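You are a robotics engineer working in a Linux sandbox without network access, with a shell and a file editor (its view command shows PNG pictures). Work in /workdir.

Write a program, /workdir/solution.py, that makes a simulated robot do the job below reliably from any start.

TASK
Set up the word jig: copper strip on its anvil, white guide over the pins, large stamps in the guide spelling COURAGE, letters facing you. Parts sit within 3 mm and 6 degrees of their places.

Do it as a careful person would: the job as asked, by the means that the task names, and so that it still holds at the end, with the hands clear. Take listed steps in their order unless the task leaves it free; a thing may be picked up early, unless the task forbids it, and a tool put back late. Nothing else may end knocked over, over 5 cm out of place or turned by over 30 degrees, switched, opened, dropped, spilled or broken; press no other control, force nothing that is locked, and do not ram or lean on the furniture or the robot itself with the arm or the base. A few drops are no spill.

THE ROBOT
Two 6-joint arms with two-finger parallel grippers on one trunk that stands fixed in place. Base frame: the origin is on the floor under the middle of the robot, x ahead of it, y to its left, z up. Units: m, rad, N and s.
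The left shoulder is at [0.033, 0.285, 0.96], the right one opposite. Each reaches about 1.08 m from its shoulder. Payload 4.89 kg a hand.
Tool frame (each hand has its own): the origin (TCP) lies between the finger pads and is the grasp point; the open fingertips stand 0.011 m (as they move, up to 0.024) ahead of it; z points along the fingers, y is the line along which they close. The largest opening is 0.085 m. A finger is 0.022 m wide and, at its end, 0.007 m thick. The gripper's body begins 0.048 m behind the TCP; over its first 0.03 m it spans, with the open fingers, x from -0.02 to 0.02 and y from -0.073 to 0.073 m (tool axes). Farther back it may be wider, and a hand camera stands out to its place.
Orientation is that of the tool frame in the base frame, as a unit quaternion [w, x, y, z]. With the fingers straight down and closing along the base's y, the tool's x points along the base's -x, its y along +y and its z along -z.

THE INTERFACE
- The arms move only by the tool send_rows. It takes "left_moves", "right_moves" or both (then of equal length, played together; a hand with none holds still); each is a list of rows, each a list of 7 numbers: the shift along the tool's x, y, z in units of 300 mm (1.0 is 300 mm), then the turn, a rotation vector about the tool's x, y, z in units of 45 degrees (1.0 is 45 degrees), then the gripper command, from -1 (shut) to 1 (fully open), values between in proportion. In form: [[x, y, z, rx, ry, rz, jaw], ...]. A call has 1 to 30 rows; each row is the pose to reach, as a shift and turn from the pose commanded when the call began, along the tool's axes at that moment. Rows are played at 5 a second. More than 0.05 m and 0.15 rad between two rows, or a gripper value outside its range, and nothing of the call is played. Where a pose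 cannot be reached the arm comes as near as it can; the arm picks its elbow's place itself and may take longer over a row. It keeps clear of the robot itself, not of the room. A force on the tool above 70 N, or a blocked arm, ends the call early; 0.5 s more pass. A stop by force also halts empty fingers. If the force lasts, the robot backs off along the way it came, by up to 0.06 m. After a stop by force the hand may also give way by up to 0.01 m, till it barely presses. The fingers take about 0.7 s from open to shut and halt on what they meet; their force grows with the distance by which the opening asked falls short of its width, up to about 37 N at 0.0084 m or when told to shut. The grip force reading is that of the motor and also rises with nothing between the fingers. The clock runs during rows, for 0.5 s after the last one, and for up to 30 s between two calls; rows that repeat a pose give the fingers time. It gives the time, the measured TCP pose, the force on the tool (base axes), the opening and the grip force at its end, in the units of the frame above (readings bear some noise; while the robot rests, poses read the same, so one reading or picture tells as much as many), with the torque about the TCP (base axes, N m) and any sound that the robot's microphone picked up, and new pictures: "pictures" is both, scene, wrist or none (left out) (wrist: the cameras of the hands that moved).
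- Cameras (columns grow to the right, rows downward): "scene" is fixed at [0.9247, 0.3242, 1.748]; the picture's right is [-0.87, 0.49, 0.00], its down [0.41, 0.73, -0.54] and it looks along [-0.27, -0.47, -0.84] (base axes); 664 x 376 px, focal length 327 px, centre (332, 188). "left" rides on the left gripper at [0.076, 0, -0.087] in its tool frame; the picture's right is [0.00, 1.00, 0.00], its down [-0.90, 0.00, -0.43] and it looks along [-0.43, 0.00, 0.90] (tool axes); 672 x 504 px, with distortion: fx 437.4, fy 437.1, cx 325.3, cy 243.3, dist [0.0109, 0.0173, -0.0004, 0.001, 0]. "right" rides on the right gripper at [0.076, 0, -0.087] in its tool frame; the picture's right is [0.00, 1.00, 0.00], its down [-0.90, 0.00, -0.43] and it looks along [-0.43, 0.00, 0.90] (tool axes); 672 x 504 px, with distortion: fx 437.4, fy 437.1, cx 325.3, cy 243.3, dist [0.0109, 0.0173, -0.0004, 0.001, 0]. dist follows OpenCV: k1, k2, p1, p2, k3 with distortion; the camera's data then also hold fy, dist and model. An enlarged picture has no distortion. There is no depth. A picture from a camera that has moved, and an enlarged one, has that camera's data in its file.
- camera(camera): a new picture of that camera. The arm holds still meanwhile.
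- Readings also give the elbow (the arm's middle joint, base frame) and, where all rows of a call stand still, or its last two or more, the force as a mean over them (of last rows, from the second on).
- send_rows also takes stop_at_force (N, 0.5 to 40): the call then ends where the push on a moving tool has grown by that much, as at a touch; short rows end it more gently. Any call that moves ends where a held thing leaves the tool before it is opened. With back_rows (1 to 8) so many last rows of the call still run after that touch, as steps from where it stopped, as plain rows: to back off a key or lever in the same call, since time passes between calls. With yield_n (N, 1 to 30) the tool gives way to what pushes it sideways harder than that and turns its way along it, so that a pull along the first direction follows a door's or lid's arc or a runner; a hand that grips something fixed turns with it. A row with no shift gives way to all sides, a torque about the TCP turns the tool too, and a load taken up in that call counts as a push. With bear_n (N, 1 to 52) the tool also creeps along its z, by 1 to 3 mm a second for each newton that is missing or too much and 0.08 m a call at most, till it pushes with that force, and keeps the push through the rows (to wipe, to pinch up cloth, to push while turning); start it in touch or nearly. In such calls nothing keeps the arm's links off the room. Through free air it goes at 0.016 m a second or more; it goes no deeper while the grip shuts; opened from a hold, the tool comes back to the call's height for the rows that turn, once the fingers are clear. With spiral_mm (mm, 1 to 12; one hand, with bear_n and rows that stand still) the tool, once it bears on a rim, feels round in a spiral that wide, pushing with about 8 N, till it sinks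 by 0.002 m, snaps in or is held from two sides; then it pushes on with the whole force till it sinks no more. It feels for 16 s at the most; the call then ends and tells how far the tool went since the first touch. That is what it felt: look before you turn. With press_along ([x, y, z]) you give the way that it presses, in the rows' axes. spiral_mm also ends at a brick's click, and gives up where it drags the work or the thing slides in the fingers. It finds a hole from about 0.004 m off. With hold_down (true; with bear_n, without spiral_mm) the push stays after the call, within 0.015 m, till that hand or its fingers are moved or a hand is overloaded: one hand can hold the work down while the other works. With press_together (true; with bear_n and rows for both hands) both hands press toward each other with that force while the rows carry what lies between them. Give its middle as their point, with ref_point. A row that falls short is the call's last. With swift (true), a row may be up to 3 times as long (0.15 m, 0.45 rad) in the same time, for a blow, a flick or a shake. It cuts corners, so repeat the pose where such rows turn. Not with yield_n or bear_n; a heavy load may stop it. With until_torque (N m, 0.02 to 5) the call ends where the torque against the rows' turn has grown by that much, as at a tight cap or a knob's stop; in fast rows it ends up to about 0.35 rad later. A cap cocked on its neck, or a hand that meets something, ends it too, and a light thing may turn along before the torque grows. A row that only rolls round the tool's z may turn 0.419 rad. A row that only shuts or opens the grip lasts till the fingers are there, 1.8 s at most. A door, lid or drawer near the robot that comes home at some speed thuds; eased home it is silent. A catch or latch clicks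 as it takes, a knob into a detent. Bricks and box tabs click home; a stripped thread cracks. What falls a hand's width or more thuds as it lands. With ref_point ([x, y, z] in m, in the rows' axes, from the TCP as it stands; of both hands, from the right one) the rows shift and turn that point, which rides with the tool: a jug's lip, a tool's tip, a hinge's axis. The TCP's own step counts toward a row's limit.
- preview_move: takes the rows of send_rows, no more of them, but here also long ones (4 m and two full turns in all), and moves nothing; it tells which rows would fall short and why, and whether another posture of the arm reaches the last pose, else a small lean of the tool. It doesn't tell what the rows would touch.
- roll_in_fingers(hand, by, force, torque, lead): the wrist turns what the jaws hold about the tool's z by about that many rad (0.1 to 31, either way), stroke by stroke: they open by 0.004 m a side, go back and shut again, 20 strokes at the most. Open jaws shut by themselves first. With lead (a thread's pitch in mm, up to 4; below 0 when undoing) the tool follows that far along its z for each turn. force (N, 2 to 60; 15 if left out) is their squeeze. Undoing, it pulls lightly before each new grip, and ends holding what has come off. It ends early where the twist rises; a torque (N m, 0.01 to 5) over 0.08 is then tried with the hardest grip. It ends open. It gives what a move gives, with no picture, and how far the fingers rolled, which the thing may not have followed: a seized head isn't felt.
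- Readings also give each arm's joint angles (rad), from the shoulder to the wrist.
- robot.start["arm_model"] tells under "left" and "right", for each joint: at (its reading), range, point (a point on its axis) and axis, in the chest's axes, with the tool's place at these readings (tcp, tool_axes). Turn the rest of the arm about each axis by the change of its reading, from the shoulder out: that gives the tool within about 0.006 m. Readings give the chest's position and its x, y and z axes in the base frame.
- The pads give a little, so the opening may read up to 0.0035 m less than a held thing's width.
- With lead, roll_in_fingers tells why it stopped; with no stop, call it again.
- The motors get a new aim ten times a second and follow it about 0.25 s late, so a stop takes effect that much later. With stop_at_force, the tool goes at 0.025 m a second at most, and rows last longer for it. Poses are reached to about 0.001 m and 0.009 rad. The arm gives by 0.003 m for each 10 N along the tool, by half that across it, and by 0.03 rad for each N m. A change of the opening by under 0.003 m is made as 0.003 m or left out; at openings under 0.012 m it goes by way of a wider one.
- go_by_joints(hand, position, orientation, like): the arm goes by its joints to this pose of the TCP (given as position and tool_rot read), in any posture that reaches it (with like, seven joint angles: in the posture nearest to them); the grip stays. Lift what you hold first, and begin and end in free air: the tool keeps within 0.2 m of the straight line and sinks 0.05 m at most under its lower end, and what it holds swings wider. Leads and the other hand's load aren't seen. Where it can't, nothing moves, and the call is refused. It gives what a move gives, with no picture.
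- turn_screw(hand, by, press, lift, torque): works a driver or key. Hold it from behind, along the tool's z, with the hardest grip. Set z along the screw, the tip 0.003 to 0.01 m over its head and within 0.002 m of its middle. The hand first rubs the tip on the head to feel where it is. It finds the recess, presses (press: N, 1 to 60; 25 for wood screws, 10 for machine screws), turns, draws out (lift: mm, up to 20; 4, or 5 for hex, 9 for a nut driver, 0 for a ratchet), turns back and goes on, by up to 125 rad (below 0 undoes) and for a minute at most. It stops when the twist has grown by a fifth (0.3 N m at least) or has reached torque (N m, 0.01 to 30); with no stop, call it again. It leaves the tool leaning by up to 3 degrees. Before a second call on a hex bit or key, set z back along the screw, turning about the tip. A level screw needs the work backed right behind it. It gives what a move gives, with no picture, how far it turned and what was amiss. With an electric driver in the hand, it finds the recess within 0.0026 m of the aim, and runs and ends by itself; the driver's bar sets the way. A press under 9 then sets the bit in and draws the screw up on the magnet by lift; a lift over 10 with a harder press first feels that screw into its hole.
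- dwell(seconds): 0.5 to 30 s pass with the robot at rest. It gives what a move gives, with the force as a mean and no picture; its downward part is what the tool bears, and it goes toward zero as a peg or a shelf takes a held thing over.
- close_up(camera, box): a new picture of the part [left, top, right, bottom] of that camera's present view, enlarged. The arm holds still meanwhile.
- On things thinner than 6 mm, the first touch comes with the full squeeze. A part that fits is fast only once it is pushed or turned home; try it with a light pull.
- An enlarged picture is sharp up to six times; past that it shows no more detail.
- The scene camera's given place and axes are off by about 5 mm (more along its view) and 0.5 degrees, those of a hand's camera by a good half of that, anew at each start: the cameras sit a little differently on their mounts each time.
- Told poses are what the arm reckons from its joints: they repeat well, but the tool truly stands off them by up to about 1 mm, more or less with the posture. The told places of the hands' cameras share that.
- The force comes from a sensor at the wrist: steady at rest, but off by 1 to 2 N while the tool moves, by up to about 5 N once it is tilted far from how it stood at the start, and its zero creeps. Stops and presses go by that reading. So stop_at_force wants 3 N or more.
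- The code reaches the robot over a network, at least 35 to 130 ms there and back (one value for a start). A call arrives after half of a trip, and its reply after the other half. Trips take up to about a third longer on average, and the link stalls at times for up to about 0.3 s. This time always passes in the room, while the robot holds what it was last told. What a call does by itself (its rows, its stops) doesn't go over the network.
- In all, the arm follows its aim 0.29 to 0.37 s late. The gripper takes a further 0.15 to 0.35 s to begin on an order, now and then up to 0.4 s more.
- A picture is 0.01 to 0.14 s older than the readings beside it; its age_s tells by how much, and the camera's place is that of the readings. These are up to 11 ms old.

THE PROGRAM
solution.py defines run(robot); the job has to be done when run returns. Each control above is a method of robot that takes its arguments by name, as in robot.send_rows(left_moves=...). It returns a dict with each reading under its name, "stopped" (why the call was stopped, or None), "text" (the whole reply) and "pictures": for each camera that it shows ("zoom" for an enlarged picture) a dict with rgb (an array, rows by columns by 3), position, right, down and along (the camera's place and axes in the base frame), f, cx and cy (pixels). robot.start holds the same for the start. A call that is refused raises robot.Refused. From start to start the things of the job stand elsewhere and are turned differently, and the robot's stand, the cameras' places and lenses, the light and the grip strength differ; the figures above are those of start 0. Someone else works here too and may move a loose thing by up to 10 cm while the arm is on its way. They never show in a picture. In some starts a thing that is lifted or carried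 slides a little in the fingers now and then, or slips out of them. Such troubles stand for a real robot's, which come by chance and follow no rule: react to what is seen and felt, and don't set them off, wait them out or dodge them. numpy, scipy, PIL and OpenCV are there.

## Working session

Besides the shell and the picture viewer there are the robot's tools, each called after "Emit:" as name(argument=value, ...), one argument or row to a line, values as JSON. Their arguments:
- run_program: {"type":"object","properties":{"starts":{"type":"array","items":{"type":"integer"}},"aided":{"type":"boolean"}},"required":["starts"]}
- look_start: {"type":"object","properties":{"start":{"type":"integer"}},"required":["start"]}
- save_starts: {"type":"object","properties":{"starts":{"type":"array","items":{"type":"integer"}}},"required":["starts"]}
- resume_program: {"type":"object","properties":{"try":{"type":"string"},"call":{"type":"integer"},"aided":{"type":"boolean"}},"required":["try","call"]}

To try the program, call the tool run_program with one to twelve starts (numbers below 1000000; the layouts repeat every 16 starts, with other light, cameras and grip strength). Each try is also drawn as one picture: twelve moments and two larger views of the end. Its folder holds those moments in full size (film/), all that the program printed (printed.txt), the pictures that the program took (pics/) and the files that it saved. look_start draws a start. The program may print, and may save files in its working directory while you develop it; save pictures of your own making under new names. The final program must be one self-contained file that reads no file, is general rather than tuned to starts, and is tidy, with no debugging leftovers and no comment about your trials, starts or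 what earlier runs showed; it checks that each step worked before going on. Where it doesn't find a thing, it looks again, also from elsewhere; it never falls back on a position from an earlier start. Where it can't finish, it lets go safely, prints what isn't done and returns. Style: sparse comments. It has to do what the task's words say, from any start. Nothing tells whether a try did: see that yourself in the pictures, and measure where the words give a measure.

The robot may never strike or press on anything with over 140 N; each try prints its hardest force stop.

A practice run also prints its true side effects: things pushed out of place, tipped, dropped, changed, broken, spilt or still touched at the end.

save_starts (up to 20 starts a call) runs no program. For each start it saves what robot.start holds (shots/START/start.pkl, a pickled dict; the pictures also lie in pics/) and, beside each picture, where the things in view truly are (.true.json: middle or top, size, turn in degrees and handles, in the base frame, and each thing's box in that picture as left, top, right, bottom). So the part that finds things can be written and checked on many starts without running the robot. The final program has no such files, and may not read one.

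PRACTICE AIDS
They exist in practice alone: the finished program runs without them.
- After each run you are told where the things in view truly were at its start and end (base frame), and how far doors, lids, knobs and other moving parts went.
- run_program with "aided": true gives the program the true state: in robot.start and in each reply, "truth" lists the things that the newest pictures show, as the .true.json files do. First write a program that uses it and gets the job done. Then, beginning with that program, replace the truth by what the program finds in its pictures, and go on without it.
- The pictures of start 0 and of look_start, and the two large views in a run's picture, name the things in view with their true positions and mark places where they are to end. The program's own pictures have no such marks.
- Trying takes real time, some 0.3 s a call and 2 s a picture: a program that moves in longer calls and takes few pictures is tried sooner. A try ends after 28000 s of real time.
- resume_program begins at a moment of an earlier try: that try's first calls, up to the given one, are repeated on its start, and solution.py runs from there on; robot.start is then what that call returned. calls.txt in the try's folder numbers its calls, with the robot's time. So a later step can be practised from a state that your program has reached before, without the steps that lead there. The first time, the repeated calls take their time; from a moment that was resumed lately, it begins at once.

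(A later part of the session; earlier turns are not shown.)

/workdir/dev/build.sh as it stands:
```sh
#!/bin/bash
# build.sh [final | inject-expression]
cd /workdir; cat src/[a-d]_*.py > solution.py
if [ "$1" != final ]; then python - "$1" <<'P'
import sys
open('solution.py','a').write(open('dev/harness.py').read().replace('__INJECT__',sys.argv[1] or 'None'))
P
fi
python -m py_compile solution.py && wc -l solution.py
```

```bash
cd /workdir && cat src/d_job.py
```

```text
# ---------------------------------------------------------------- the job

LANE = 50 * MM  # parts travel this far beside the jig's centre line
SINKS = {STRIP: 3 * MM, GUIDE: 18 * MM, STAMP: 13 * MM}  # this near to its seat, a part is guided home


def corners(shape, T):
    return apply(T, CORNERS * shape.half)


def offset(part, seat):
    """How far the part's worst corner is from where the seat has it."""
    turns = QUARTERS[:1] if part.shape is STAMP else QUARTERS[::2]
    return min(np.linalg.norm(corners(part.shape, part.T) - corners(part.shape, seat @ Q), axis=1).max() for Q in turns)


class Job:
    def __init__(self, robot):
        self.robot = robot
        self.arms = [Arm(robot, side) for side in ("right", "left")]
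        self.table = Body(TABLE, shift(0.75, 0, TABLE_HEIGHT + BOARD.half[2]))
        self.board, self.jig = Body(BOARD), Body(JIG)
        self.fixed, self.parts = [], []
        self.setbacks = 0
        self.chance = np.random.default_rng(0)

    # ------------------------------------------------------------ what is known

    def known(self, without=None):
        return [body for body in self.fixed + self.parts if body is not without and not body.in_hand]

    def obstacles(self, without=None):
        return Obstacles([self.table, *self.known(without)])

    def part(self, shape, letter=None):
        return next((part for part in self.parts if part.shape is shape and part.letter == letter), None)

    def seat(self, shape):
        return self.jig.T @ (STRIP_SEAT if shape is STRIP else GUIDE_SEAT)

    def seated(self, shape):
        return self.part(shape) is not None and offset(self.part(shape), self.seat(shape)) < 2.7 * MM

    def word_seats(self):
        guide = self.seat(GUIDE)
        guide[:2, 3] = self.part(GUIDE).T[:2, 3]
        return [guide @ seat for seat in STAMP_SEATS]

    def rack_seats(self):
        return [self.board.T @ seat for seat in RACK_SEATS]

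    def stamp_in(self, seat):
        return next((part for part in self.known() if part.shape is STAMP and gap(part.T, seat)[0] < 7 * MM
                     and part.T[2, 2] > 0.98), None)

    def rows(self):
        return [self.rack_seats()[:4], self.rack_seats()[4:]] + ([self.word_seats()] if self.seated(GUIDE) else [])

    def settle(self, stamp, tolerance):
        """A hole tells the place of a stamp that stands in it better than a picture does."""
        for seat, Q in itertools.product(itertools.chain(*self.rows()), QUARTERS):
            distance, angle = gap(stamp.T, seat @ Q)
            if distance < tolerance and angle < 9 * DEG:
                stamp.T = seat @ Q

    def fallen_stamps(self):
        standing = [self.stamp_in(seat) for seat in itertools.chain(*self.rows())]
        return [part for part in self.parts if part.shape is STAMP and part not in standing]

    def lacks(self, shape):
        if shape is not STAMP:
            return self.part(shape) is None
        unread = [stamp for stamp in self.fallen_stamps() if stamp.letter is None]
        return sum(self.part(STAMP, letter) is None for letter in WORD) > len(unread)

    def undone(self):
        left = [f"the {shape.name}" for shape in (STRIP, GUIDE) if not self.seated(shape)]
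        for index, letter in enumerate(WORD):
            stamp = self.part(STAMP, letter)
            if not (stamp and self.seated(GUIDE) and offset(stamp, self.word_seats()[index]) < 3 * MM):
                left.append(letter)
        return left

    # ------------------------------------------------------------ getting about

    def route(self, arm, start, target, margin, lowest=0.0):
        """Both ends of a move, raised just enough for the way between them to be clear."""
        obstacles = self.obstacles()
        moving = [Body(hand_shape(max(arm.opening, arm.asked)))] + ([arm.held] if arm.held else [])
        for level in np.arange(max(min(start[2, 3], target[2, 3]), lowest), 1.3, 4 * MM):
            ends = [shift(z=max(level - T[2, 3], 0)) @ T for T in (start, target)]
            way = itertools.chain(ends, arm.line(*ends, 8 * MM))
            if all(obstacles.gaps(body.shape, T @ body.T).min() > margin for T in way for body in moving):
                return ends
        raise Trouble("there is no clear way")

    def travel(self, arm, target, opening):
        """Moves an empty hand, over everything, with the other arm out of the way."""
        for other in self.arms:
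            if other is not arm and not other.is_at(other.parking, 0.01):
                self.park(other)
        self.fly(arm, target, opening)

    def park(self, arm):
        self.fly(arm, arm.parking, WIDE_OPEN)

    def fly(self, arm, target, opening):
        lowest = self.table.T[2, 3] + 0.13 if gap(arm.T, target)[0] > 0.03 else 0
        arm.move(shift(z=max(lowest - arm.T[2, 3], 0)) @ arm.T, 0.015)
        arm.asked = opening
        start, end = self.route(arm, arm.T, target, 15 * MM, lowest)
        arm.move(start)
        arm.move(end)
        arm.move(target, 0.015)
        if abs(arm.opening - opening) > 3 * MM:
            arm.play([arm.T] * 4)

    def carry(self, arm, goal):
        """Brings the held part to a clear height above that pose."""
        start, end = self.route(arm, arm.T, goal @ inv(arm.held.T), 7 * MM)
        if not arm.feel(start, 25):
            raise Trouble(f"the {arm.held.shape.name} doesn't come free")
        arm.move(end, 0.02)

    # ------------------------------------------------------------ looking

    def look(self, arm, zoom_on=None):
        """A picture whose pose is corrected by the fixed things in it."""
        view = arm.view()
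        if self.fixed:
            marks = self.fixed + ([self.part(GUIDE)] if self.seated(GUIDE) else [])
            fit([view], marks, {view: looseness(0.8, 0.1)}, self.parts, 1.5 * MM)
            arm.error = inv(view.told) @ view.T
        if zoom_on is None:
            return view
        pixels = view.project(apply(inv(view.T @ view.mount.T), zoom_on))
        middle, half = (pixels.min(0) + pixels.max(0)) / 2, np.ptp(pixels, axis=0) / 2 + 20
        half = np.clip(max(half / (4, 3)), 20, 84) * np.array([4, 3])
        middle = np.clip(middle, half, (672, 504) - half)
        close = arm.view([*middle - half, *middle + half])
        close.T = view.T
        return close

    def arm_for(self, point):
        return self.arms[int(point[1] > 0.02)]

    def look_at(self, arm, point, yaw, distance, tilt=0, zoom_on=None):
        outward = unit((point - arm.points[0]) * (1, 1, 0))
        aimed = turn(Z * yaw * DEG) @ turn(-Y * tilt * DEG) @ DOWN
        for lean, extra in itertools.product((0, 12, 24, 36), (0, 0.05)):
            T = (shift(*point) @ turn(np.cross(outward, Z) * lean * DEG) @ aimed
                 @ shift(*-apply(arm.mount.T, Z * (distance + extra))))
            if np.isfinite(arm.strain(T)) and self.obstacles().gaps(hand_shape(WIDE_OPEN), T).min() > 0.02:
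                self.travel(arm, T, WIDE_OPEN)
                return [self.look(arm, zoom_on)]
        return []

    def look_over(self, arm, point, yaws=(0, 85)):
        return [view for yaw in yaws for view in self.look_at(arm, point, -arm.sign * yaw, 0.33)]

    def look_closely(self, arm, part):
        """Two enlarged pictures of a part; of a stamp, one from either end."""
        ends = np.arctan2(part.T[1, 2], part.T[0, 2]) / DEG + np.array([35, 215])
        aims = zip(ends, (15, 15)) if part.shape is STAMP else ((25 * arm.sign, 0), (-75 * arm.sign, 0))
        return [view for yaw, tilt in aims
                for view in self.look_at(arm, part.T[:3, 3], yaw, 0.24, tilt, corners(part.shape, part.T))]

    def find_bench(self):
        """Finds the board and the jig and calibrates the hands' cameras; returns the pictures."""
        for arm in self.arms:
            self.park(arm)
        picture = self.robot.camera(camera="scene")["pictures"]["scene"]
        views = [View(picture, camera_pose(picture), Frame())]
        for yaws in ((0, 85), (-25, 55), (30, 110)):
            top = self.table.T[2, 3] + BOARD.half[2]
            rough = search_flat(views, BOARD, np.eye(4), top, (0.75, 0), (0.3, 0.45), 4 * MM)[0][1]
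            views = []
            for arm in self.arms:
                own = self.look_over(arm, apply(rough, np.array([-0.01, 0.13 * arm.sign, 0])), yaws)
                arm.calibrate(own)
                views += own
            if self.fit_bench(views, rough):
                self.table.T = shift(*self.board.T[:3, 3])
                self.fixed = [self.board, self.jig]
                return views
        raise Trouble("the jig can't be found")

    def fit_bench(self, views, rough):
        board, jig = self.board, self.jig
        T = search_flat(views, BOARD, np.eye(4), rough[2, 3] + BOARD.half[2], rough[:2, 3], (0.1, 0.1), 4 * MM)[0][1]
        guesses = [T @ Q @ shift(z=z * MM) for Q in QUARTERS[::2] for z in (-8, 0, 8)]
        best_fit(views, board, guesses, looseness(5, (0, 0, 2)), [], 4 * MM)
        rise = BOARD.half[2] + JIG.half[2]
        top = board.T[2, 3] + rise + JIG.half[2]
        T = search_flat(views, JIG, np.eye(4), top, board.T[:2, 3], (0.1, 0.2), 2 * MM)[0][1]
        best_fit(views, jig, [T], looseness((3, 3, 0), (0, 0, 2)), [board])
        free = {board: looseness(2, (0, 0, 1)), jig: looseness((2, 2, 0), (0, 0, 1))}
        free |= {view: looseness(0.6, 0.1) for view in views} | {arm.mount: looseness(0.5, 0.2) for arm in self.arms}
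        for _ in range(2):
            fit(views, [board, jig], free, priors={view: view.told for view in views})
            jig.T[2, 3] = board.T[2, 3] + rise
        return support(views, board, [jig]) > 0.45 and support(views, jig, [board]) > 0.4

    def confirm(self, views, part):
        """Refits a part; if the pictures show that it is gone, it is forgotten."""
        others = [body for body in self.fixed + self.parts if body is not part]
        if sum(len(view.visible_edges(part, others)) for view in views) < 50:
            return True
        before, old = part.T, support(views, part, others)
        guesses = [before @ shift(*unit(part.shape.half) * step * MM) for step in (0, -3, 3, -7, 7)]
        score = best_fit(views, part, guesses, looseness(2, 2), others, 2 * MM, before)
        if score < old + 0.03:
            part.T = before
        if score < 0.42:
            self.parts.remove(part)
        elif part.shape is STAMP:
            read_stamp(views, part, others)
            self.settle(part, 4.5 * MM)
        return part in self.parts

    def inspect(self, seats):
        """Reads which stamps stand in a row of holes."""
        points = np.concatenate([corners(STAMP, seat) for seat in seats])
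        middle = points.mean(0) + Z * 0.02
        views = [view for yaw in (-35, 35)
                 for view in self.look_at(self.arm_for(middle), middle, yaw, 0.22, 18, points)]
        if not views:
            return
        before = [self.stamp_in(seat) for seat in seats]
        stamps = [stamp or Body(STAMP, seat) for stamp, seat in zip(before, seats)]
        self.parts = [part for part in self.parts if part not in before]
        others = self.known() + [stamp for stamp in before if stamp]
        for stamp in stamps:
            stamp.letter = None
            guesses = [stamp.T @ shift(z=z * MM) for z in (0, 4, 9)]
            score = best_fit(views, stamp, guesses, looseness((1, 1, 2), 2), others, 1.5 * MM, stamp.T)
            read_stamp(views, stamp, others)
            self.settle(stamp, 2.5 * MM)
            if score > (0.35 if stamp.letter else 0.55):
                self.parts.append(stamp)

    def find(self, shape, views, middle, span):
        """Searches the pictures for a loose part and takes a closer look at what they offer."""
        return any(self.examine(part) for score, part in self.candidates(shape, views, middle, span)[:3] if score > 0.15)

    def odds(self, points):
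        """Loose parts are more likely to be on the board than beside it."""
        beyond = (np.abs(apply(inv(self.board.T), points)) - BOARD.half)[..., :2].max(-1)
        return np.interp(beyond, (0, 0.03), (1, 0.6))

    def candidates(self, shape, views, middle, span):
        others, floor = self.known(), self.table.T[2, 3] - BOARD.half[2]
        offers = search_tilted(views, shape, floor, middle, span, others, self.odds)
        for base in (9 * MM, 21 * MM):
            top = floor + base + 2 * shape.half.min()
            offers += search_flat(views, shape, shape.lying, top, middle, span, 2 * MM, others, self.odds)
        ranked = []
        for score, T in offers:
            part = Body(shape, T)
            score = np.clip(score, 0, 0.6) ** 0.5 * locate(views, part, others, looseness(5, 10))
            if self.obstacles().gaps(shape, part.T).min() > -5 * MM:
                ranked.append((score, part))
        distinct = []
        for score, part in sorted(ranked, key=lambda offer: -offer[0]):
            if all(gap(part.T, other.T)[0] > 0.02 for _, other in distinct):
                distinct.append((score, part))
        return distinct

    def examine(self, part):
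        """Looks closely where a part seems to be, and keeps it if it is there."""
        others = self.known()
        self.parts.append(part)
        views = self.look_closely(self.arm_for(part.T[:3, 3]), part)
        score = locate(views, part, others, looseness(3, 8))
        if part.shape is STAMP and not read_stamp(views, part, others):
            first = part.T
            best_fit(views, part, [first @ turn(X * np.pi)], looseness(2, 3), others)
            if not read_stamp(views, part, others):
                part.T = first
        if score < 0.55 and not part.letter or self.obstacles(part).gaps(part.shape, part.T).min() < -3 * MM:
            self.parts.remove(part)
        return part in self.parts

    def take_stock(self, views, middle, span):
        """Brings what is known about the parts in this area up to date."""
        for part in [part for part in self.parts if part.shape is not STAMP] + self.fallen_stamps():
            self.confirm(views, part)
        for shape in (GUIDE, STRIP):
            if self.lacks(shape):
                self.find(shape, views, middle, span)
        for seats in self.rows():
            if any((np.abs(seat[:2, 3] - middle) < span).all() for seat in seats):
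                self.inspect(seats)
        while self.lacks(STAMP) and self.find(STAMP, views, middle, span):
            pass

    def look_round(self, point):
        """Looks about this point and, while a part is missing, over the whole bench."""
        point = np.array([*point[:2], self.board.T[2, 3]])
        self.take_stock(self.look_over(self.arm_for(point), point, (-30, 35, 100)), point[:2], (0.13, 0.13))
        for ahead, yaws in ((0.0, (-20, 45, 100)), (0.08, (0, 70, 130))):
            if any(map(self.lacks, (STRIP, GUIDE, STAMP))):
                views = [view for arm in self.arms for view in
                         self.look_over(arm, apply(self.board.T, np.array([ahead, 0.16 * arm.sign, 0])), yaws)]
                self.take_stock(views, self.board.T[:2, 3], (0.22, 0.36))

    # ------------------------------------------------------------ handling

    def plan(self, part, goals):
        """The arm, grip and goal, of (cost, pose) pairs, that suit best; None if nothing does."""
        around, including = self.obstacles(part), self.obstacles()
        strains, best, choice = {}, np.inf, None

        def strain(arm, T):
            key = arm.side, np.rint(T[:3] * (20, 20, 20, 25)).astype(int).tobytes()
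            if key not in strains:
                strains[key] = arm.strain(T) + self.setbacks * self.chance.random() / 2
            return strains[key]

        for grip in sorted(grips(part), key=lambda grip: grip.cost):
            T = part.T @ grip.T
            ways = [(grip.cost + cost + strain(arm, T) + strain(arm, goal @ grip.T), arm, goal)
                    for arm in self.arms if grip.cost + strain(arm, T) < best for cost, goal in goals]
            ways = sorted((way for way in ways if way[0] < best), key=lambda way: way[0])
            if not ways:
                continue
            taking = (including.crowding(grip.opening, T) + around.crowding(grip.width, T)
                      + including.crowding(grip.opening, part.T @ shift(*grip.approach / 2) @ grip.T))
            for cost, arm, goal in ways:
                if cost + taking < best:
                    cost += taking + sum(around.crowding(grip.width + room, goal @ grip.T) for room in (0, 9 * MM))
                    if cost < best:
                        best, choice = cost, (arm, grip, goal)
        return choice

    def pick(self, arm, part, grip):
        """False if a last look shows the part in a place that wants a new plan."""
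        name, before = part.shape.name, part.T
        self.travel(arm, part.T @ shift(*grip.approach) @ grip.T, grip.opening)
        if not self.confirm([self.look(arm)], part):
            raise Trouble(f"the {name} is no longer where it was")
        distance, angle = gap(before, part.T)
        if distance > 3 * MM or angle > 5 * DEG:
            return False
        arm.move(part.T @ shift(*grip.approach) @ grip.T)
        arm.feel(part.T @ shift(*-unit(grip.approach) * 2 * MM * grip.touch) @ grip.T, 4 if grip.touch else 8)
        if not arm.is_at(part.T @ grip.T, 3 * MM):
            raise Trouble(f"something is in the way of the fingers at the {name}")
        slack = (inv(arm.T) @ part.T @ grip.T)[:3, 3]
        arm.set_opening(0)
        if not -3.6 * MM < arm.opening - grip.width < 2 * MM:
            raise Trouble(f"the fingers didn't close on the {name}")
        part.T, part.in_hand, arm.held = shift(slack[0], 0, slack[2]) @ inv(grip.T), True, part
        return True

    def refit_held(self, arm):
        """Measures how the part sits in the fingers, where it may have slid or turned."""
        part, view = arm.held, self.look(arm)
        clamped = np.abs(part.T[1, :3]).round()
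        pad = shift(z=fingertip(arm.opening) - 6 * MM)
        guesses = [shift(x * MM, 0, z * MM) @ pad @ turn(Y * angle * DEG) @ inv(pad) @ part.T
                   for x, z in ((0, 0), (0, 6), (0, -6), (7, 0), (-7, 0)) for angle in (0, -8, 8, -18, 18)]
        if part.shape is GUIDE:
            guesses += [part.T @ shift(y=y * MM) for y in (-18, 18)]
        before, loose = part.T, looseness(3 - 2.6 * clamped, 0.5 + 3.5 * clamped)
        if best_fit([view], part, guesses, loose, self.known(), 2 * MM, before) < 0.35:
            part.T = before
        return view

    def in_lane(self, T, lane):
        return shift(*self.jig.T[:3, 0] * (lane - (inv(self.jig.T) @ T)[0, 3])) @ T

    def place(self, arm, goal):
        part = arm.held
        here = arm.T @ part.T
        side = 1 if (inv(self.jig.T) @ here)[0, 3] > 0.015 else -1
        lane = next((x for x in (side * LANE, 0, -LANE) if all(
            np.isfinite(arm.strain(self.in_lane(T, x) @ inv(part.T))) for T in (here, goal))), -LANE)
        if gap(self.in_lane(here, lane), self.in_lane(goal, lane))[0] > 0.07:
            self.carry(arm, self.in_lane(here, lane))
        for nudge in np.array([0, 0, 2.5, -2.5, 5, -5]) * MM:
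            tool = goal @ inv(part.T)
            self.carry(arm, self.in_lane(self.route(arm, tool, tool, 7 * MM)[0] @ part.T, lane))
            view = self.refit_held(arm)
            if part.shape is GUIDE and gap(goal, self.seat(GUIDE))[0] < MM:
                if not (self.confirm([view], self.part(STRIP)) and self.seated(STRIP)):
                    raise Trouble("the strip has left the anvil")
            if not self.can_place(arm, goal):
                raise Trouble(f"the {part.shape.name} has slid too far in the fingers")
            target = shift(*nudge * unit(np.cross(tool[:3, 1], Z))) @ goal
            self.carry(arm, target)
            arm.feel(shift(z=-3 * MM) @ target @ inv(part.T), 8)
            if (arm.T @ part.T - goal)[2, 3] < SINKS[part.shape]:
                self.let_go(arm)
                part.T = goal
                return
        raise Trouble(f"the {part.shape.name} doesn't go into its place")

    def can_place(self, arm, goal):
        tool = shift(z=SINKS[arm.held.shape] / 2) @ goal @ inv(arm.held.T)
        return np.isfinite(arm.strain(tool) + self.obstacles().crowding(arm.opening + 3 * MM, tool))

    def let_go(self, arm):
        part, arm.held = arm.held, None
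        if part:
            part.T, part.in_hand = arm.T @ part.T, False
        if arm.asked == 0:
            arm.set_opening(max(arm.opening, 5 * MM) + 9 * MM)
        arm.feel(shift(z=0.032) @ arm.T, 20)

    def transfer(self, part, goals):
        """Moves a part to one of the goals and looks at it there; False if there is no way to."""
        choice = self.plan(part, goals)
        if choice is None:
            return False
        arm, grip, goal = choice
        if self.pick(arm, part, grip):
            self.place(arm, goal)
            if not self.confirm(self.look_closely(arm, part) if part.shape is STRIP else [self.look(arm)], part):
                raise Trouble(f"the {part.shape.name} isn't where it was put")
        return True

    def free_holes(self, near):
        seats = [seat for seat in self.rack_seats() if not self.stamp_in(seat)]
        return sorted(seats, key=lambda seat: gap(seat, near)[0])

    def free_spots(self, shape, near):
        """Poses in which a part may lie flat on the board with room around it, nearest first."""
        height = BOARD.half[2] + np.abs(shape.lying[2, :3]) @ shape.half
        spots = [self.board.T @ shift(x * MM, y * MM, height) @ turn(Z * yaw * DEG) @ shape.lying
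                 for x in (-45, 10, 55) for y in range(-200, 201, 50) for yaw in range(0, 360, 45)]
        obstacles = Obstacles([body for body in self.known() if gap(body.T, near)[0] > 0])
        roomy = [T for T in spots if obstacles.gaps(shape, T)[1:].min() > 14 * MM
                 and (np.abs(corners(shape, inv(self.board.T) @ T)[:, :2]) < BOARD.half[:2]).all()]
        return sorted(roomy, key=lambda T: gap(T, near)[0])

    def put_in_rack(self, stamp):
        """Stands a stamp in a free hole, by way of a better place on the board if it must."""
        upright = [seat @ Q for seat in self.free_holes(stamp.T)[:3] for Q in QUARTERS]
        goals = [(gap(T, stamp.T)[0] + (0.5 * gap(T, self.jig.T)[1] if stamp.letter else 0), T) for T in upright]
        if stamp not in self.fallen_stamps():
            goals = [(cost, T) for cost, T in goals if gap(T, stamp.T)[1] > 1 or gap(T, self.jig.T)[1] < 1]
        if not self.transfer(stamp, goals):
            here, handy = stamp.T, []
            for stamp.T in self.free_spots(STAMP, here)[:60]:
                if len(handy) < 3 and stamp.T[0, 2] < 0.1 and self.plan(stamp, goals[:4]):
                    handy.append(stamp.T)
            stamp.T = here
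            if not self.transfer(stamp, [(0, T @ Q) for T in handy for Q in QUARTERS]):
                raise Trouble("there is no way to take a stamp")
        for seats in self.rows():
            if stamp in map(self.stamp_in, seats):
                self.inspect(seats)

    def put_on_jig(self, shape):
        if not self.transfer(self.part(shape), [(0, self.seat(shape) @ Q) for Q in QUARTERS[::2]]):
            raise Trouble(f"there is no way to take the {shape.name}")

    def guide_is_in_the_way(self):
        guide, strip = self.part(GUIDE), self.part(STRIP)
        places = [self.seat(STRIP)] + ([strip.T] if strip else [])
        return guide and any(Obstacles([guide]).gaps(STRIP, shift(z=z) @ T).min() < 3 * MM
                             for T in places for z in (0, 0.02, 0.04))

    def step(self):
        if not self.seated(STRIP) and self.guide_is_in_the_way():
            guide = self.part(GUIDE)
            if not self.transfer(guide, [(0, T) for T in self.free_spots(GUIDE, guide.T)[:4]]):
                raise Trouble("the guide can't be moved off the strip")
            return
        for shape in (STRIP, GUIDE):
            if self.lacks(shape):
                raise Trouble(f"the {shape.name} isn't in sight")
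            if not self.seated(shape):
                return self.put_on_jig(shape)
        letter = self.undone()[0]
        stamp, seat = self.part(STAMP, letter), self.word_seats()[WORD.index(letter)]
        strays = self.fallen_stamps() + [other for other in [self.stamp_in(seat)] if other not in (None, stamp)]
        if strays:
            self.put_in_rack(strays[0])
        elif stamp is None:
            raise Trouble(f"the stamp {letter} isn't in sight")
        elif not self.transfer(stamp, [(0, seat)]):
            self.put_in_rack(stamp)

    def empty_hands(self):
        """Sets down what a hand still holds, opens the fingers and draws back."""
        for arm in self.arms:
            if arm.held:
                here = arm.T @ arm.held.T
                holes = [seat @ Q for seat in self.free_holes(here) for Q in QUARTERS] if arm.held.shape is STAMP else []
                goals = sorted(holes, key=lambda T: round(gap(T, here)[1])) + self.free_spots(arm.held.shape, here)
                goal = next((T for T in goals if self.can_place(arm, T)), None)
                with contextlib.suppress(Trouble):
                    if goal is not None:
                        self.place(arm, goal)
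            with contextlib.suppress(Trouble):
                if arm.held:
                    arm.feel(shift(z=self.table.T[2, 3] - arm.T[2, 3]) @ arm.T, 5)
            if arm.asked == 0:
                self.let_go(arm)
        self.parts = [part for part in self.parts if not part.in_hand]

    def work(self):
        site = None
        for _ in range(45):
            try:
                if not self.fixed:
                    self.take_stock(self.find_bench(), self.board.T[:2, 3], (0.22, 0.36))
                elif site is not None:
                    self.look_round(site)
                site, left = None, len(self.undone())
                self.step()
                if len(self.undone()) < left:
                    self.setbacks = 0
                if not self.undone():
                    self.inspect(self.word_seats())
                    if not self.undone():
                        return
            except Trouble as trouble:
                print(f"Setback: {trouble}.")
                self.setbacks += 1
                site = min((arm.T[:3, 3] for arm in self.arms), key=lambda p: np.linalg.norm(p - self.jig.T[:3, 3]))
                self.empty_hands()
                if self.setbacks > 7:
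                    return


def run(robot):
    job = Job(robot)
    try:
        job.work()
    except (Trouble, robot.Refused) as trouble:
        print(f"Stopped: {trouble}.")
        job.empty_hands()
    for arm in job.arms:
        with contextlib.suppress(Trouble):
            job.park(arm)
    left = job.undone()
    print(f"Not in place: {', '.join(left)}." if left else f"The jig is set up for {WORD}.")
```

```bash
cd /workdir && cat dev/harness.py dev/lib.py dev/t16.py dev/t17.py dev/collect.py dev/sub.py
```

```text
# ======== DEV HARNESS
import pickle, time as _time, traceback
INJECT = __INJECT__
_S = dict(truth=[], time=0.0, pics=0, dumps=[], job=None, lifts=0, calls=0)
_LOG = open('log.txt', 'w')
np.set_printoptions(suppress=True, linewidth=200, precision=1, legacy='1.25')
def log(*a): print(f"[{_S['time']:.0f} c{_S['calls']} p{_S['pics']}]", *a, file=_LOG, flush=True)
_NAMES = {'strip': ('copper strip',), 'guide': ('stamp guide',), 'stamp': ('large letter stamp', 'spare letter stamp'), 'jig': ('word jig',)}
def _err(shape, T):
    c = [o for o in _S['truth'] if o['name'] in _NAMES.get(shape.name, ())]
    d = twist(T); mine = f"{(d[:3]/MM).round(0)} r{(d[3:]/DEG).round(0)}"
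    if not c: return mine
    o = min(c, key=lambda o: np.linalg.norm(T[:3, 3] - o['centre']))
    return f"{mine} err{((T[:3,3]-o['centre'])/MM).round(1)} true yaw {o['yaw']} tilt {o['tilt']}"
class _Robot:
    def __init__(s, r): s._r = r; s.start = r.start; s.Refused = r.Refused
    def __getattr__(s, n):
        f = getattr(s._r, n)
        def g(**k):
            r = f(**k); _S['calls'] += 1
            _S['time'] = r.get('time', _S['time'])
            if r.get('pictures'):
                _S['pics'] += 1
                if 'truth' in r: _S['truth'] = r['truth']; _S['recent'] = (_S.get('recent', []) + [r['truth']])[-6:]
            if r.get('stopped') and 'as was asked' not in r['stopped']: log('STOPPED', r['stopped'])
            if n == 'send_rows' and ('short' in r['text'] or 'reach' in r['text']): log('TEXT', [l[:200] for l in r['text'].split('\n') if 'short' in l or 'reach' in l])
            return r
        return g
def _snap(b): return dict(shape=b.shape.name, T=b.T.copy(), in_hand=b.in_hand, letter=b.letter)
def _vsnap(v): return dict(pic=getattr(v, 'pic', None), T=v.T.copy(), told=v.told, mount=v.mount.T.copy(), opening=getattr(v, 'opening', None), f=v.f, centre=v.centre)
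def _dump(tag, views, body, **k):
    j = _S['job']; _S['dumps'].append(dict(tag=tag, views=[_vsnap(v) for v in views], body=body, known=[_snap(b) for b in j.fixed + j.parts], truth=_S['truth'], recent=_S.get('recent'), calls=_S['calls'], **k))
def _wrap(cls, name):
    def deco(f):
        old = getattr(cls, name); setattr(cls, name, lambda *a, **k: f(old, *a, **k))
    return deco
@_wrap(Arm, 'view')
def _(old, arm, *a):
    v = old(arm, *a); v.pic = _S['pics']; v.opening = arm.opening; return v
@_wrap(Job, 'find_bench')
def _(old, j):
    _S['job'] = j; v = old(j)
    log('bench', _err(JIG, j.jig.T @ shift(z=0.0255)), 'support', round(support(v, j.board, [j.jig]), 2), round(support(v, j.jig, [j.board]), 2), [(twist(inv(a.told_mount) @ a.mount.T) / np.repeat([MM, DEG], 3)) for a in j.arms]); return v
@_wrap(Job, 'confirm')
def _(old, j, views, part):
    _S['reads'] = []; b = _snap(part); n = sum(len(v.visible_edges(part, j.known(part))) for v in views); s0 = support(views, part, j.known(part)); r = old(j, views, part)
    _dump('confirm', views, b, after=_snap(part))
    log(' confirm', part.shape.name, part.letter or '', r, f"n{n} s{s0:.2f}>{support(views, part, j.known(part)):.2f}", 'moved', (twist(inv(b['T']) @ part.T) / np.repeat([MM, DEG], 3)), _err(part.shape, part.T), *_S['reads']); return r
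@_wrap(Job, 'inspect')
def _(old, j, seats):
    _S['reads'] = []; old(j, seats)
    log('inspect', ' '.join(_S['reads']), '=>', [(s.letter, round(twist(inv(t) @ s.T)[5] / DEG), round(offset(s, t) / MM, 1)) if s else None for s, t in ((j.stamp_in(t), t) for t in seats)])
_read = read_stamp
def read_stamp(views, stamp, others):
    tops = [(i, p) for i, p in filter(None, [patch(v, stamp, others, 37.5 * Z, -Y, -X, 44) for v in views]) if p > 14]
    m = sorted(((np.average([cv2.matchTemplate(i, g, cv2.TM_CCOEFF_NORMED).max() for i, _ in tops], weights=[p * p for _, p in tops]), k[0]) for k, g in GLYPHS.items()), reverse=True) if tops else [(0, '-')]
    s = support(views, stamp, others); b = _snap(stamp); r = _read(views, stamp, others); _dump('read', views, b, after=_snap(stamp), score=m[0][0])
    _S.setdefault('reads', []).append(f"{m[0][1]}:{m[0][0]:.2f}/s{s:.2f}"); return r
@_wrap(Job, 'examine')
def _(old, j, part):
    _S['reads'] = []; T = part.T; r = old(j, part)
    log(' examine', part.shape.name, part.letter or '', r, ' '.join(_S['reads']), 'from', (T[:3, 3] / MM).round(), 'to', _err(part.shape, part.T), 'axis', (part.T[:3, 2 if part.shape is STAMP else 1] * 100).round()); return r
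@_wrap(Job, 'find')
def _(old, j, shape, views, middle, span):
    _dump('find', views, None, shape=shape.name, middle=middle, span=span); t = _time.time(); r = old(j, shape, views, middle, span)
    r or log('find', shape.name, r, f"{_time.time()-t:.0f}s"); return r
_best, _locate = best_fit, locate
def best_fit(*a, **k):
    _S['score'] = _best(*a, **k); return _S['score']
def locate(views, body, others, loose):
    b = _snap(body); r = _locate(views, body, others, loose)
    if loose[0] < 4 * MM: _dump('close', views, b, after=_snap(body), score=r); _S.setdefault('reads', []).append(f'fit{r:.2f}')
    return r
@_wrap(Job, 'plan')
def _(old, j, part, goals):
    t = _time.time(); r = old(j, part, goals)
    if r:
        arm, g, goal = r; T = part.T @ g.T
        log('plan', part.shape.name, part.letter or '', arm.side, f"cost {g.cost:.1f} open {g.opening/MM:.0f} depth {np.linalg.norm(g.approach)/MM-12:.0f} z", (T[:3, 2] * 100).round(), 'cam', (T[:3, 0] * 100).round(), 'tip', (inv(part.T) @ T @ shift(z=fingertip(g.width)))[:3, 3] / MM, 'goal', (goal[:3, 3] / MM).round(), f"{_time.time()-t:.1f}s")
    else: log('plan', part.shape.name, 'none', f"{_time.time()-t:.1f}s")
    return r
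@_wrap(Job, 'refit_held')
def _(old, j, arm):
    b = _snap(arm.held); v = old(j, arm); _dump('held', [v], b, after=_snap(arm.held), tool=arm.T)
    log(' held', arm.held.shape.name, f"s{_S['score']:.2f} w{arm.opening/MM:.1f} moved", twist(inv(b['T']) @ arm.held.T) / np.repeat([MM, DEG], 3), _err(arm.held.shape, arm.T @ arm.held.T)); return v
@_wrap(Arm, 'feel')
def _(old, arm, target, force):
    r = old(arm, target, force)
    if not r: log('  felt', force, 'short by', (arm.T - target)[:3, 3] / MM)
    return r
@_wrap(Job, 'pick')
def _(old, j, arm, part, grip):
    r = old(j, arm, part, grip)
    if r:
        _S['lifts'] += 1; _S['dist'] = 0
        _S['drop_at'] = INJECT(_S['seed'], _S['lifts'], part) if INJECT else None
    return r
@_wrap(Arm, 'play')
def _(old, arm, poses, **k):
    if arm.held and _S.get('drop_at') is not None:
        last = arm.T
        for i, T in enumerate(poses):
            _S['dist'] += gap(last, T)[0]; last = T
            if _S['dist'] > _S['drop_at']:
                _S['drop_at'] = None; log('INJECTED DROP', arm.held.shape.name)
                if i: old(arm, poses[:i], **k)
                held, arm.held = arm.held, None
                arm.asked = arm.opening + 0.006; old(arm, poses[i:i + 1] + [poses[min(i + 1, len(poses) - 1)]] * 3); arm.asked = 0; old(arm, [arm.T] * 4); arm.held = held
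                return old(arm, [arm.T])
    return old(arm, poses, **k)
@_wrap(Job, 'empty_hands')
def _(old, j):
    old(j)
    if j.setbacks > 3: j.setbacks = 99
@_wrap(Job, 'candidates')
def _(old, j, shape, *a):
    r = old(j, shape, *a); tr = [o['centre'] for t in _S.get('recent', []) for o in t if o['name'] in _NAMES[shape.name]] or [[9, 9, 9]]
    log('candidates', shape.name, *[f"{s:.2f}@{np.linalg.norm(np.array(tr) - p.T[:3, 3], axis=1).min() / MM:.0f}" for s, p in r[:4]]); return r
@_wrap(Arm, 'play')
def _(old, arm, poses, **k):
    r = old(arm, poses, **k)
    if r and not k and not arm.is_at(poses[-1], 3 * MM): log('  lag', arm.side, len(poses), 'rows', np.round(np.array(gap(arm.T, poses[-1])) / (MM, DEG), 1), (arm.T[:3, 3] / MM).round())
    return r
_run = run
def run(robot):
    _S['truth'] = robot.start.get('truth', []); _S['seed'] = int(robot.start['pictures']['left']['rgb'].astype(np.int64).sum() % 100000); t = _time.time()
    import builtins
    globals()['print'] = lambda *a, **k: (builtins.print(*a, **k), k or builtins.print(f"[{_S['time']:.0f} c{_S['calls']}] >>>", *a, file=_LOG, flush=True))
    try: _run(_Robot(robot))
    except Exception: print(traceback.format_exc()[-900:])
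    finally:
        log('end', f"{_time.time()-t:.0f}s real, cpu {_time.process_time():.0f}"); pickle.dump(_S['dumps'], open('dumps.pkl', 'wb'))
import sys,glob,pickle,json,time
sys.path.insert(0,'/workdir/dev')
from mont import mont
for _f in sorted(glob.glob('/workdir/src/[a-d]_*.py')): exec(compile(open(_f).read(),_f,'exec'))
np.set_printoptions(suppress=True,linewidth=200,precision=2,legacy="1.25")
def cam_pose(p): return pose(p['position'],Rotation.from_matrix(np.array([p['right'],p['down'],p['along']]).T).as_matrix())
def overlay(view,bodies,others=(),scale=1,text=None,box=None):
    im=view.rgb.astype(np.uint8)[...,::-1].copy()
    if scale!=1: im=cv2.resize(im,None,fx=scale,fy=scale,interpolation=cv2.INTER_CUBIC)
    for b in bodies:
        s=view.visible_edges(b,[*bodies,*others])
        if not len(s): continue
        T=view.from_body(b); px=(view.project(apply(T,s[:,0]))+0.5)*scale-0.5; ok=view.match_edges(T,s,0.5*MM)[3]
        for (u,v),o in zip(px,ok): cv2.circle(im,(int(u*16),int(v*16)),12,(0,255,0) if o>0.4 else (0,0,255),-1,cv2.LINE_AA,4)
    if box: im=im[box[1]*scale:box[3]*scale,box[0]*scale:box[2]*scale].copy()
    if text: cv2.putText(im,text,(5,20),0,0.6,(255,0,255),2)
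    return im
def mmdeg(T):
    d=twist(T); return np.r_[d[:3]/MM,d[3:]/DEG].round(2)
def load7(s):
    out=[o for o in pickle.load(open(f'/workdir/runs/007_start{s}/out.pkl','rb')) if o['tag']!='test']
    mounts={}; views=[]
    for o in out:
        o['pic']['rgb']=cv2.imdecode(o['pic']['rgb'],1)
        T=pose(o['p'],o['R']); told=inv(T)@cam_pose(o['pic'])
        m=mounts.setdefault(o['side'],Frame(told)); m.told=getattr(m,'told',told)
        v=View(o['pic'],cam_pose(o['pic'])@inv(m.told),m,Body(hand_shape(o['w']),in_hand=True)); v.tag=o['tag']; v.side=o['side']; v.truth=o['truth']; views.append(v)
    return views,mounts
def truth_of(truth,name):
    return [o for o in truth if o['name']==name]
def bench(J):
    x,y=J[:2]
    return [Body(BOARD,shift(x+0.04,y,0.8045)),Body(JIG,shift(x,y,0.817))]
SHAPES={s.name:s for s in (BOARD,JIG,STRIP,GUIDE,STAMP)}
def unsnap(b):
    B=Body(SHAPES[b['shape']],b['T'],b['in_hand']); B.letter=b['letter']; return B
class Run:
    def __init__(s,name):
        s.dir=glob.glob(f'/workdir/runs/{name}')[0]; s.d=pickle.load(open(s.dir+'/dumps.pkl','rb'))
        s.files=sorted((f for f in glob.glob(s.dir+'/pics/*.png') if not f.split('/')[-1].startswith('000')),key=lambda f:int(f.split('/')[-1].split('_')[0]))
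    def view(s,v):
        rgb=cv2.imread(s.files[v['pic']-1])[...,::-1]
        V=View(dict(rgb=rgb,f=v['f'],cx=v['centre'][0],cy=v['centre'][1]),v['T'],Frame(v['mount']),Body(hand_shape(v['opening']),in_hand=True)); V.told=v['told']; V.pic=v['pic']; V.opening=v['opening']; return V
    def get(s,i):
        d=s.d[i]; views=[s.view(v) for v in d['views']]; known=[unsnap(b) for b in d['known']]
        return d,views,known
def job_from(known):
    j=Job.__new__(Job); j.fixed=[b for b in known if b.shape in (BOARD,JIG)]; j.board,j.jig=j.fixed; j.parts=[b for b in known if b not in j.fixed]
    j.table=Body(TABLE,shift(*j.board.T[:3,3])); j.setbacks=0; j.chance=np.random.default_rng(0); return j
NAMES = {'strip': ('copper strip',), 'guide': ('stamp guide',), 'stamp': ('large letter stamp', 'spare letter stamp')}
def terr(truth,shape,T):
    c=[np.linalg.norm(T[:3,3]-o['centre'])/MM for o in truth if o['name'] in NAMES[shape.name]]
    return min(c) if c else -1
exec(open('/workdir/dev/lib.py').read())
from multiprocessing import Pool
cv2.setNumThreads(1)
def case(a):
    name,i=a; r=Run(name); d,views,known=r.get(i); j=job_from(known); t=time.time()
    tr={tuple(o['centre']):o for t_ in d['recent'][-len(views):] for o in t_ if o['name'] in NAMES['stamp']}
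    seats=[s[:3,3] for row in j.rows() for s in row]
    tr=[np.array(c) for c in tr if min(np.linalg.norm(np.array(c)-s) for s in seats)>0.006]
    c=j.candidates(STAMP,views,d['middle'],d['span'])
    inside=[x for x in tr if (np.abs(x[:2]-d['middle'])<np.array(d['span'])-0.015).all()]
    dist=lambda p:min([np.linalg.norm(p.T[:3,3]-x) for x in tr]+[9])
    got=[max([s for s,p in c if np.linalg.norm(p.T[:3,3]-x)<0.012]+[0]) for x in inside]
    false=[(s,p) for s,p in c if dist(p)>0.03]; near=[s for s,p in c if 0.012<dist(p)<=0.03]
    return f"{name[-2:]}/{i} {time.time()-t:.0f}s true "+' '.join(f"{g:.2f}"+('^' if x[2]>0.83 else '') for g,x in zip(got,inside))+" | false "+' '.join(f"{s:.2f}{tuple(((p.T-j.jig.T)[:3,3]/MM).round().astype(int))}" for s,p in false[:1])+" | near "+' '.join(f"{s:.2f}" for s in near[:2]),got,[s for s,p in false]
if __name__=='__main__':
    cases=[(f'010_start{s}',i) for s in (17,19,22,30,31) for i,d in enumerate(Run(f'010_start{s}').d) if d['tag']=='find' and d['shape']=='stamp']
    with Pool(2) as P: res=P.map(case,cases,1)
    if len(sys.argv)>1: print('\n'.join(r[0] for r in res))
    ranks=[(sum(f>g for f in fs) if g>0.15 else 99) for _,gs,fs in res for g in gs]
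    print('n',len(ranks),'first',sum(r==0 for r in ranks),'top3',sum(r<3 for r in ranks),'missed',sum(r==99 for r in ranks))
exec(open('/workdir/dev/lib.py').read())
ims=[]
for a in sys.argv[1:]:
    s,i=a.split('/'); r=Run(f'*_start{s}' if '_' not in s else s); d,views,known=r.get(int(i)); j=job_from(known)
    tr={tuple(o['centre']) for t_ in d['recent'][-len(views):] for o in t_ if o['name'] in NAMES['stamp']}
    for v in views[:3]:
        im=v.rgb.astype(np.uint8)[...,::-1].copy()
        for c in list(tr)+[(*d['middle'],0.809)]:
            u=v.project(apply(inv(v.T@v.mount.T),np.array([c])))[0]; cv2.circle(im,tuple(u.astype(int)),4,(0,255,0) if c in tr else (0,0,255),1)
        cv2.putText(im,a,(5,20),0,0.7,(255,0,255),2); ims.append(im[:400])
mont(ims,'/workdir/tmp/m.png',3,600)

def _collect(j):
    rng = np.random.default_rng(_S['seed'])
    j.take_stock(j.find_bench(), j.board.T[:2, 3], (0.22, 0.36))
    for _ in range(4):
        if not j.seated(GUIDE): j.step()
    globals()['INJECT'] = lambda seed, n, part: _S['frac'] * (gap(part.T, np.eye(4))[0] * 0 + _S['len'])
    for letter in WORD:
        stamp, seat = j.part(STAMP, letter), j.word_seats()[WORD.index(letter)]
        _S['len'] = abs(stamp.T[1, 3] - seat[1, 3]) + 0.035 + 0.05 + 0.06
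        _S['frac'] = 9 if letter in 'CU' and rng.random() < 0.7 else rng.uniform(0.13, 1.0)
        try: j.transfer(stamp, [(0, seat)])
        except Trouble as t:
            site = min((arm.T[:3, 3] for arm in j.arms), key=lambda p: np.linalg.norm(p - j.jig.T[:3, 3]))
            j.empty_hands(); point = np.array([*site[:2], j.board.T[2, 3]]); _S['recent'] = []
            views = j.look_over(j.arm_for(point), point, (-30, 35, 100))
            _dump('find', views, None, shape='stamp', middle=point[:2], span=(0.13, 0.13))
    _S['recent'] = []
    views = [view for arm in j.arms for view in j.look_over(arm, apply(j.board.T, np.array([0, 0.16 * arm.sign, 0])), (-20, 45, 100))]
    _dump('find', views, None, shape='stamp', middle=j.board.T[:2, 3], span=(0.22, 0.36))
Job.work = _collect
def sub(p,*pairs):
    s=open(p).read()
    for a,b in pairs:
        assert s.count(a)==1,(s.count(a),a)
        s=s.replace(a,b)
    open(p,'w').write(s)
```

```bash
cd /workdir && dev/build.sh
```

```text
1400 solution.py
```

Emit:
run_program(
  starts=[23,30],
  aided=true,
)

```text
start 23: the program ran to its end; ended at 527 s after 273 calls; force stops 0; side effects: none; picture: runs/011_start23/film.png
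truly, at the start (base frame, m): copper strip middle [0.79, -0.108, 0.822], turned -90.0 degrees; stamp guide middle [0.895, 0.1, 0.821], turned -90.0 degrees; large letter stamp middle [0.88, 0.324, 0.846], turned -90.0 degrees; large letter stamp middle [0.88, -0.092, 0.846], turned -90.0 degrees; large letter stamp middle [0.88, -0.156, 0.846], turned -90.0 degrees; large letter stamp middle [0.88, -0.124, 0.846], turned -90.0 degrees; large letter stamp middle [0.88, 0.356, 0.846], turned -90.0 degrees; large letter stamp middle [0.88, 0.26, 0.846], turned -90.0 degrees; large letter stamp middle [0.88, 0.292, 0.846], turned -90.0 degrees; spare letter stamp middle [0.88, -0.06, 0.846], turned -90.0 degrees; word jig middle [0.795, 0.1, 0.842], turned -90.0 degrees
truly, at the end (base frame, m): copper strip middle [0.795, 0.1, 0.838], turned -90.0 degrees; stamp guide middle [0.795, 0.101, 0.857], turned -90.0 degrees; large letter stamp middle [0.795, 0.154, 0.876], turned -90.0 degrees; large letter stamp middle [0.795, 0.136, 0.876], turned -90.0 degrees; large letter stamp middle [0.796, 0.118, 0.876], turned -90.0 degrees; large letter stamp middle [0.795, 0.1, 0.876], turned -90.0 degrees; large letter stamp middle [0.796, 0.082, 0.876], turned -90.0 degrees; large letter stamp middle [0.795, 0.065, 0.876], turned -90.0 degrees; large letter stamp middle [0.795, 0.047, 0.876], turned -90.0 degrees
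truly, parts that move: silverware drawer slides from 0 (shut) to 330 (open) mm: 0 at the start, 0 to 0 on the way, 0 at the end; silver blank length turns from 0 (shut) to 75 (open) degrees: 0 at the start, 0 to 0 on the way, 0 at the end; tool drawer slides from 0 (shut) to 330 (open) mm: 0 at the start, 0 to 0 on the way, 0 at the end
Setback: the stamp slipped out of the fingers.
The jig is set up for COURAGE.

start 30: the program ran to its end; ended at 514 s after 246 calls; force stops 0; side effects: none; picture: runs/011_start30/film.png
truly, at the start (base frame, m): copper strip middle [0.74, -0.108, 0.822], turned -90.0 degrees; stamp guide middle [0.845, 0.1, 0.821], turned -90.0 degrees; large letter stamp middle [0.83, 0.324, 0.846], turned -90.0 degrees; large letter stamp middle [0.83, -0.092, 0.846], turned -90.0 degrees; large letter stamp middle [0.83, -0.156, 0.846], turned -90.0 degrees; large letter stamp middle [0.83, -0.124, 0.846], turned -90.0 degrees; large letter stamp middle [0.83, 0.356, 0.846], turned -90.0 degrees; large letter stamp middle [0.83, 0.26, 0.846], turned -90.0 degrees; large letter stamp middle [0.83, 0.292, 0.846], turned -90.0 degrees; brass key tag middle [0.945, 0.5, 0.801], turned -85.0 degrees; finished cuff bracelet middle [0.952, 0.401, 0.803], turned -10.0 degrees
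truly, at the end (base frame, m): stamp guide middle [0.746, 0.1, 0.857], turned -90.0 degrees; large letter stamp middle [0.746, 0.154, 0.876], turned -90.0 degrees; large letter stamp middle [0.745, 0.136, 0.876], turned -90.0 degrees; large letter stamp middle [0.746, 0.118, 0.876], turned -90.0 degrees; large letter stamp middle [0.798, 0.024, 0.814], turned 178.0 degrees; large letter stamp middle [0.83, 0.356, 0.846], turned -90.0 degrees; large letter stamp middle [0.83, 0.26, 0.846], turned -90.0 degrees; large letter stamp middle [0.83, 0.292, 0.846], turned -90.0 degrees
truly, parts that move: silverware drawer slides from 0 (shut) to 330 (open) mm: 0 at the start, 0 to 0 on the way, 0 at the end; silver blank length turns from 0 (shut) to 75 (open) degrees: 0 at the start, 0 to 0 on the way, 0 at the end; silver blank length turns from 0 (shut) to 75 (open) degrees: 0 at the start, 0 to 0 on the way, 0 at the end; silver blank length turns from 0 (shut) to 75 (open) degrees: 0 at the start, 0 to 0 on the way, 0 at the end; silver blank length turns from 0 (shut) to 75 (open) degrees: 0 at the start, 0 to 0 on the way, 0 at the end; tool drawer slides from 0 (shut) to 330 (open) mm: 0 at the start, 0 to 0 on the way, 0 at the end
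Setback: the stamp slipped out of the fingers.
Setback: there is no way to take a stamp.
Setback: there is no way to take a stamp.
Setback: there is no way to take a stamp.
Not in place: R, A, G, E.
```

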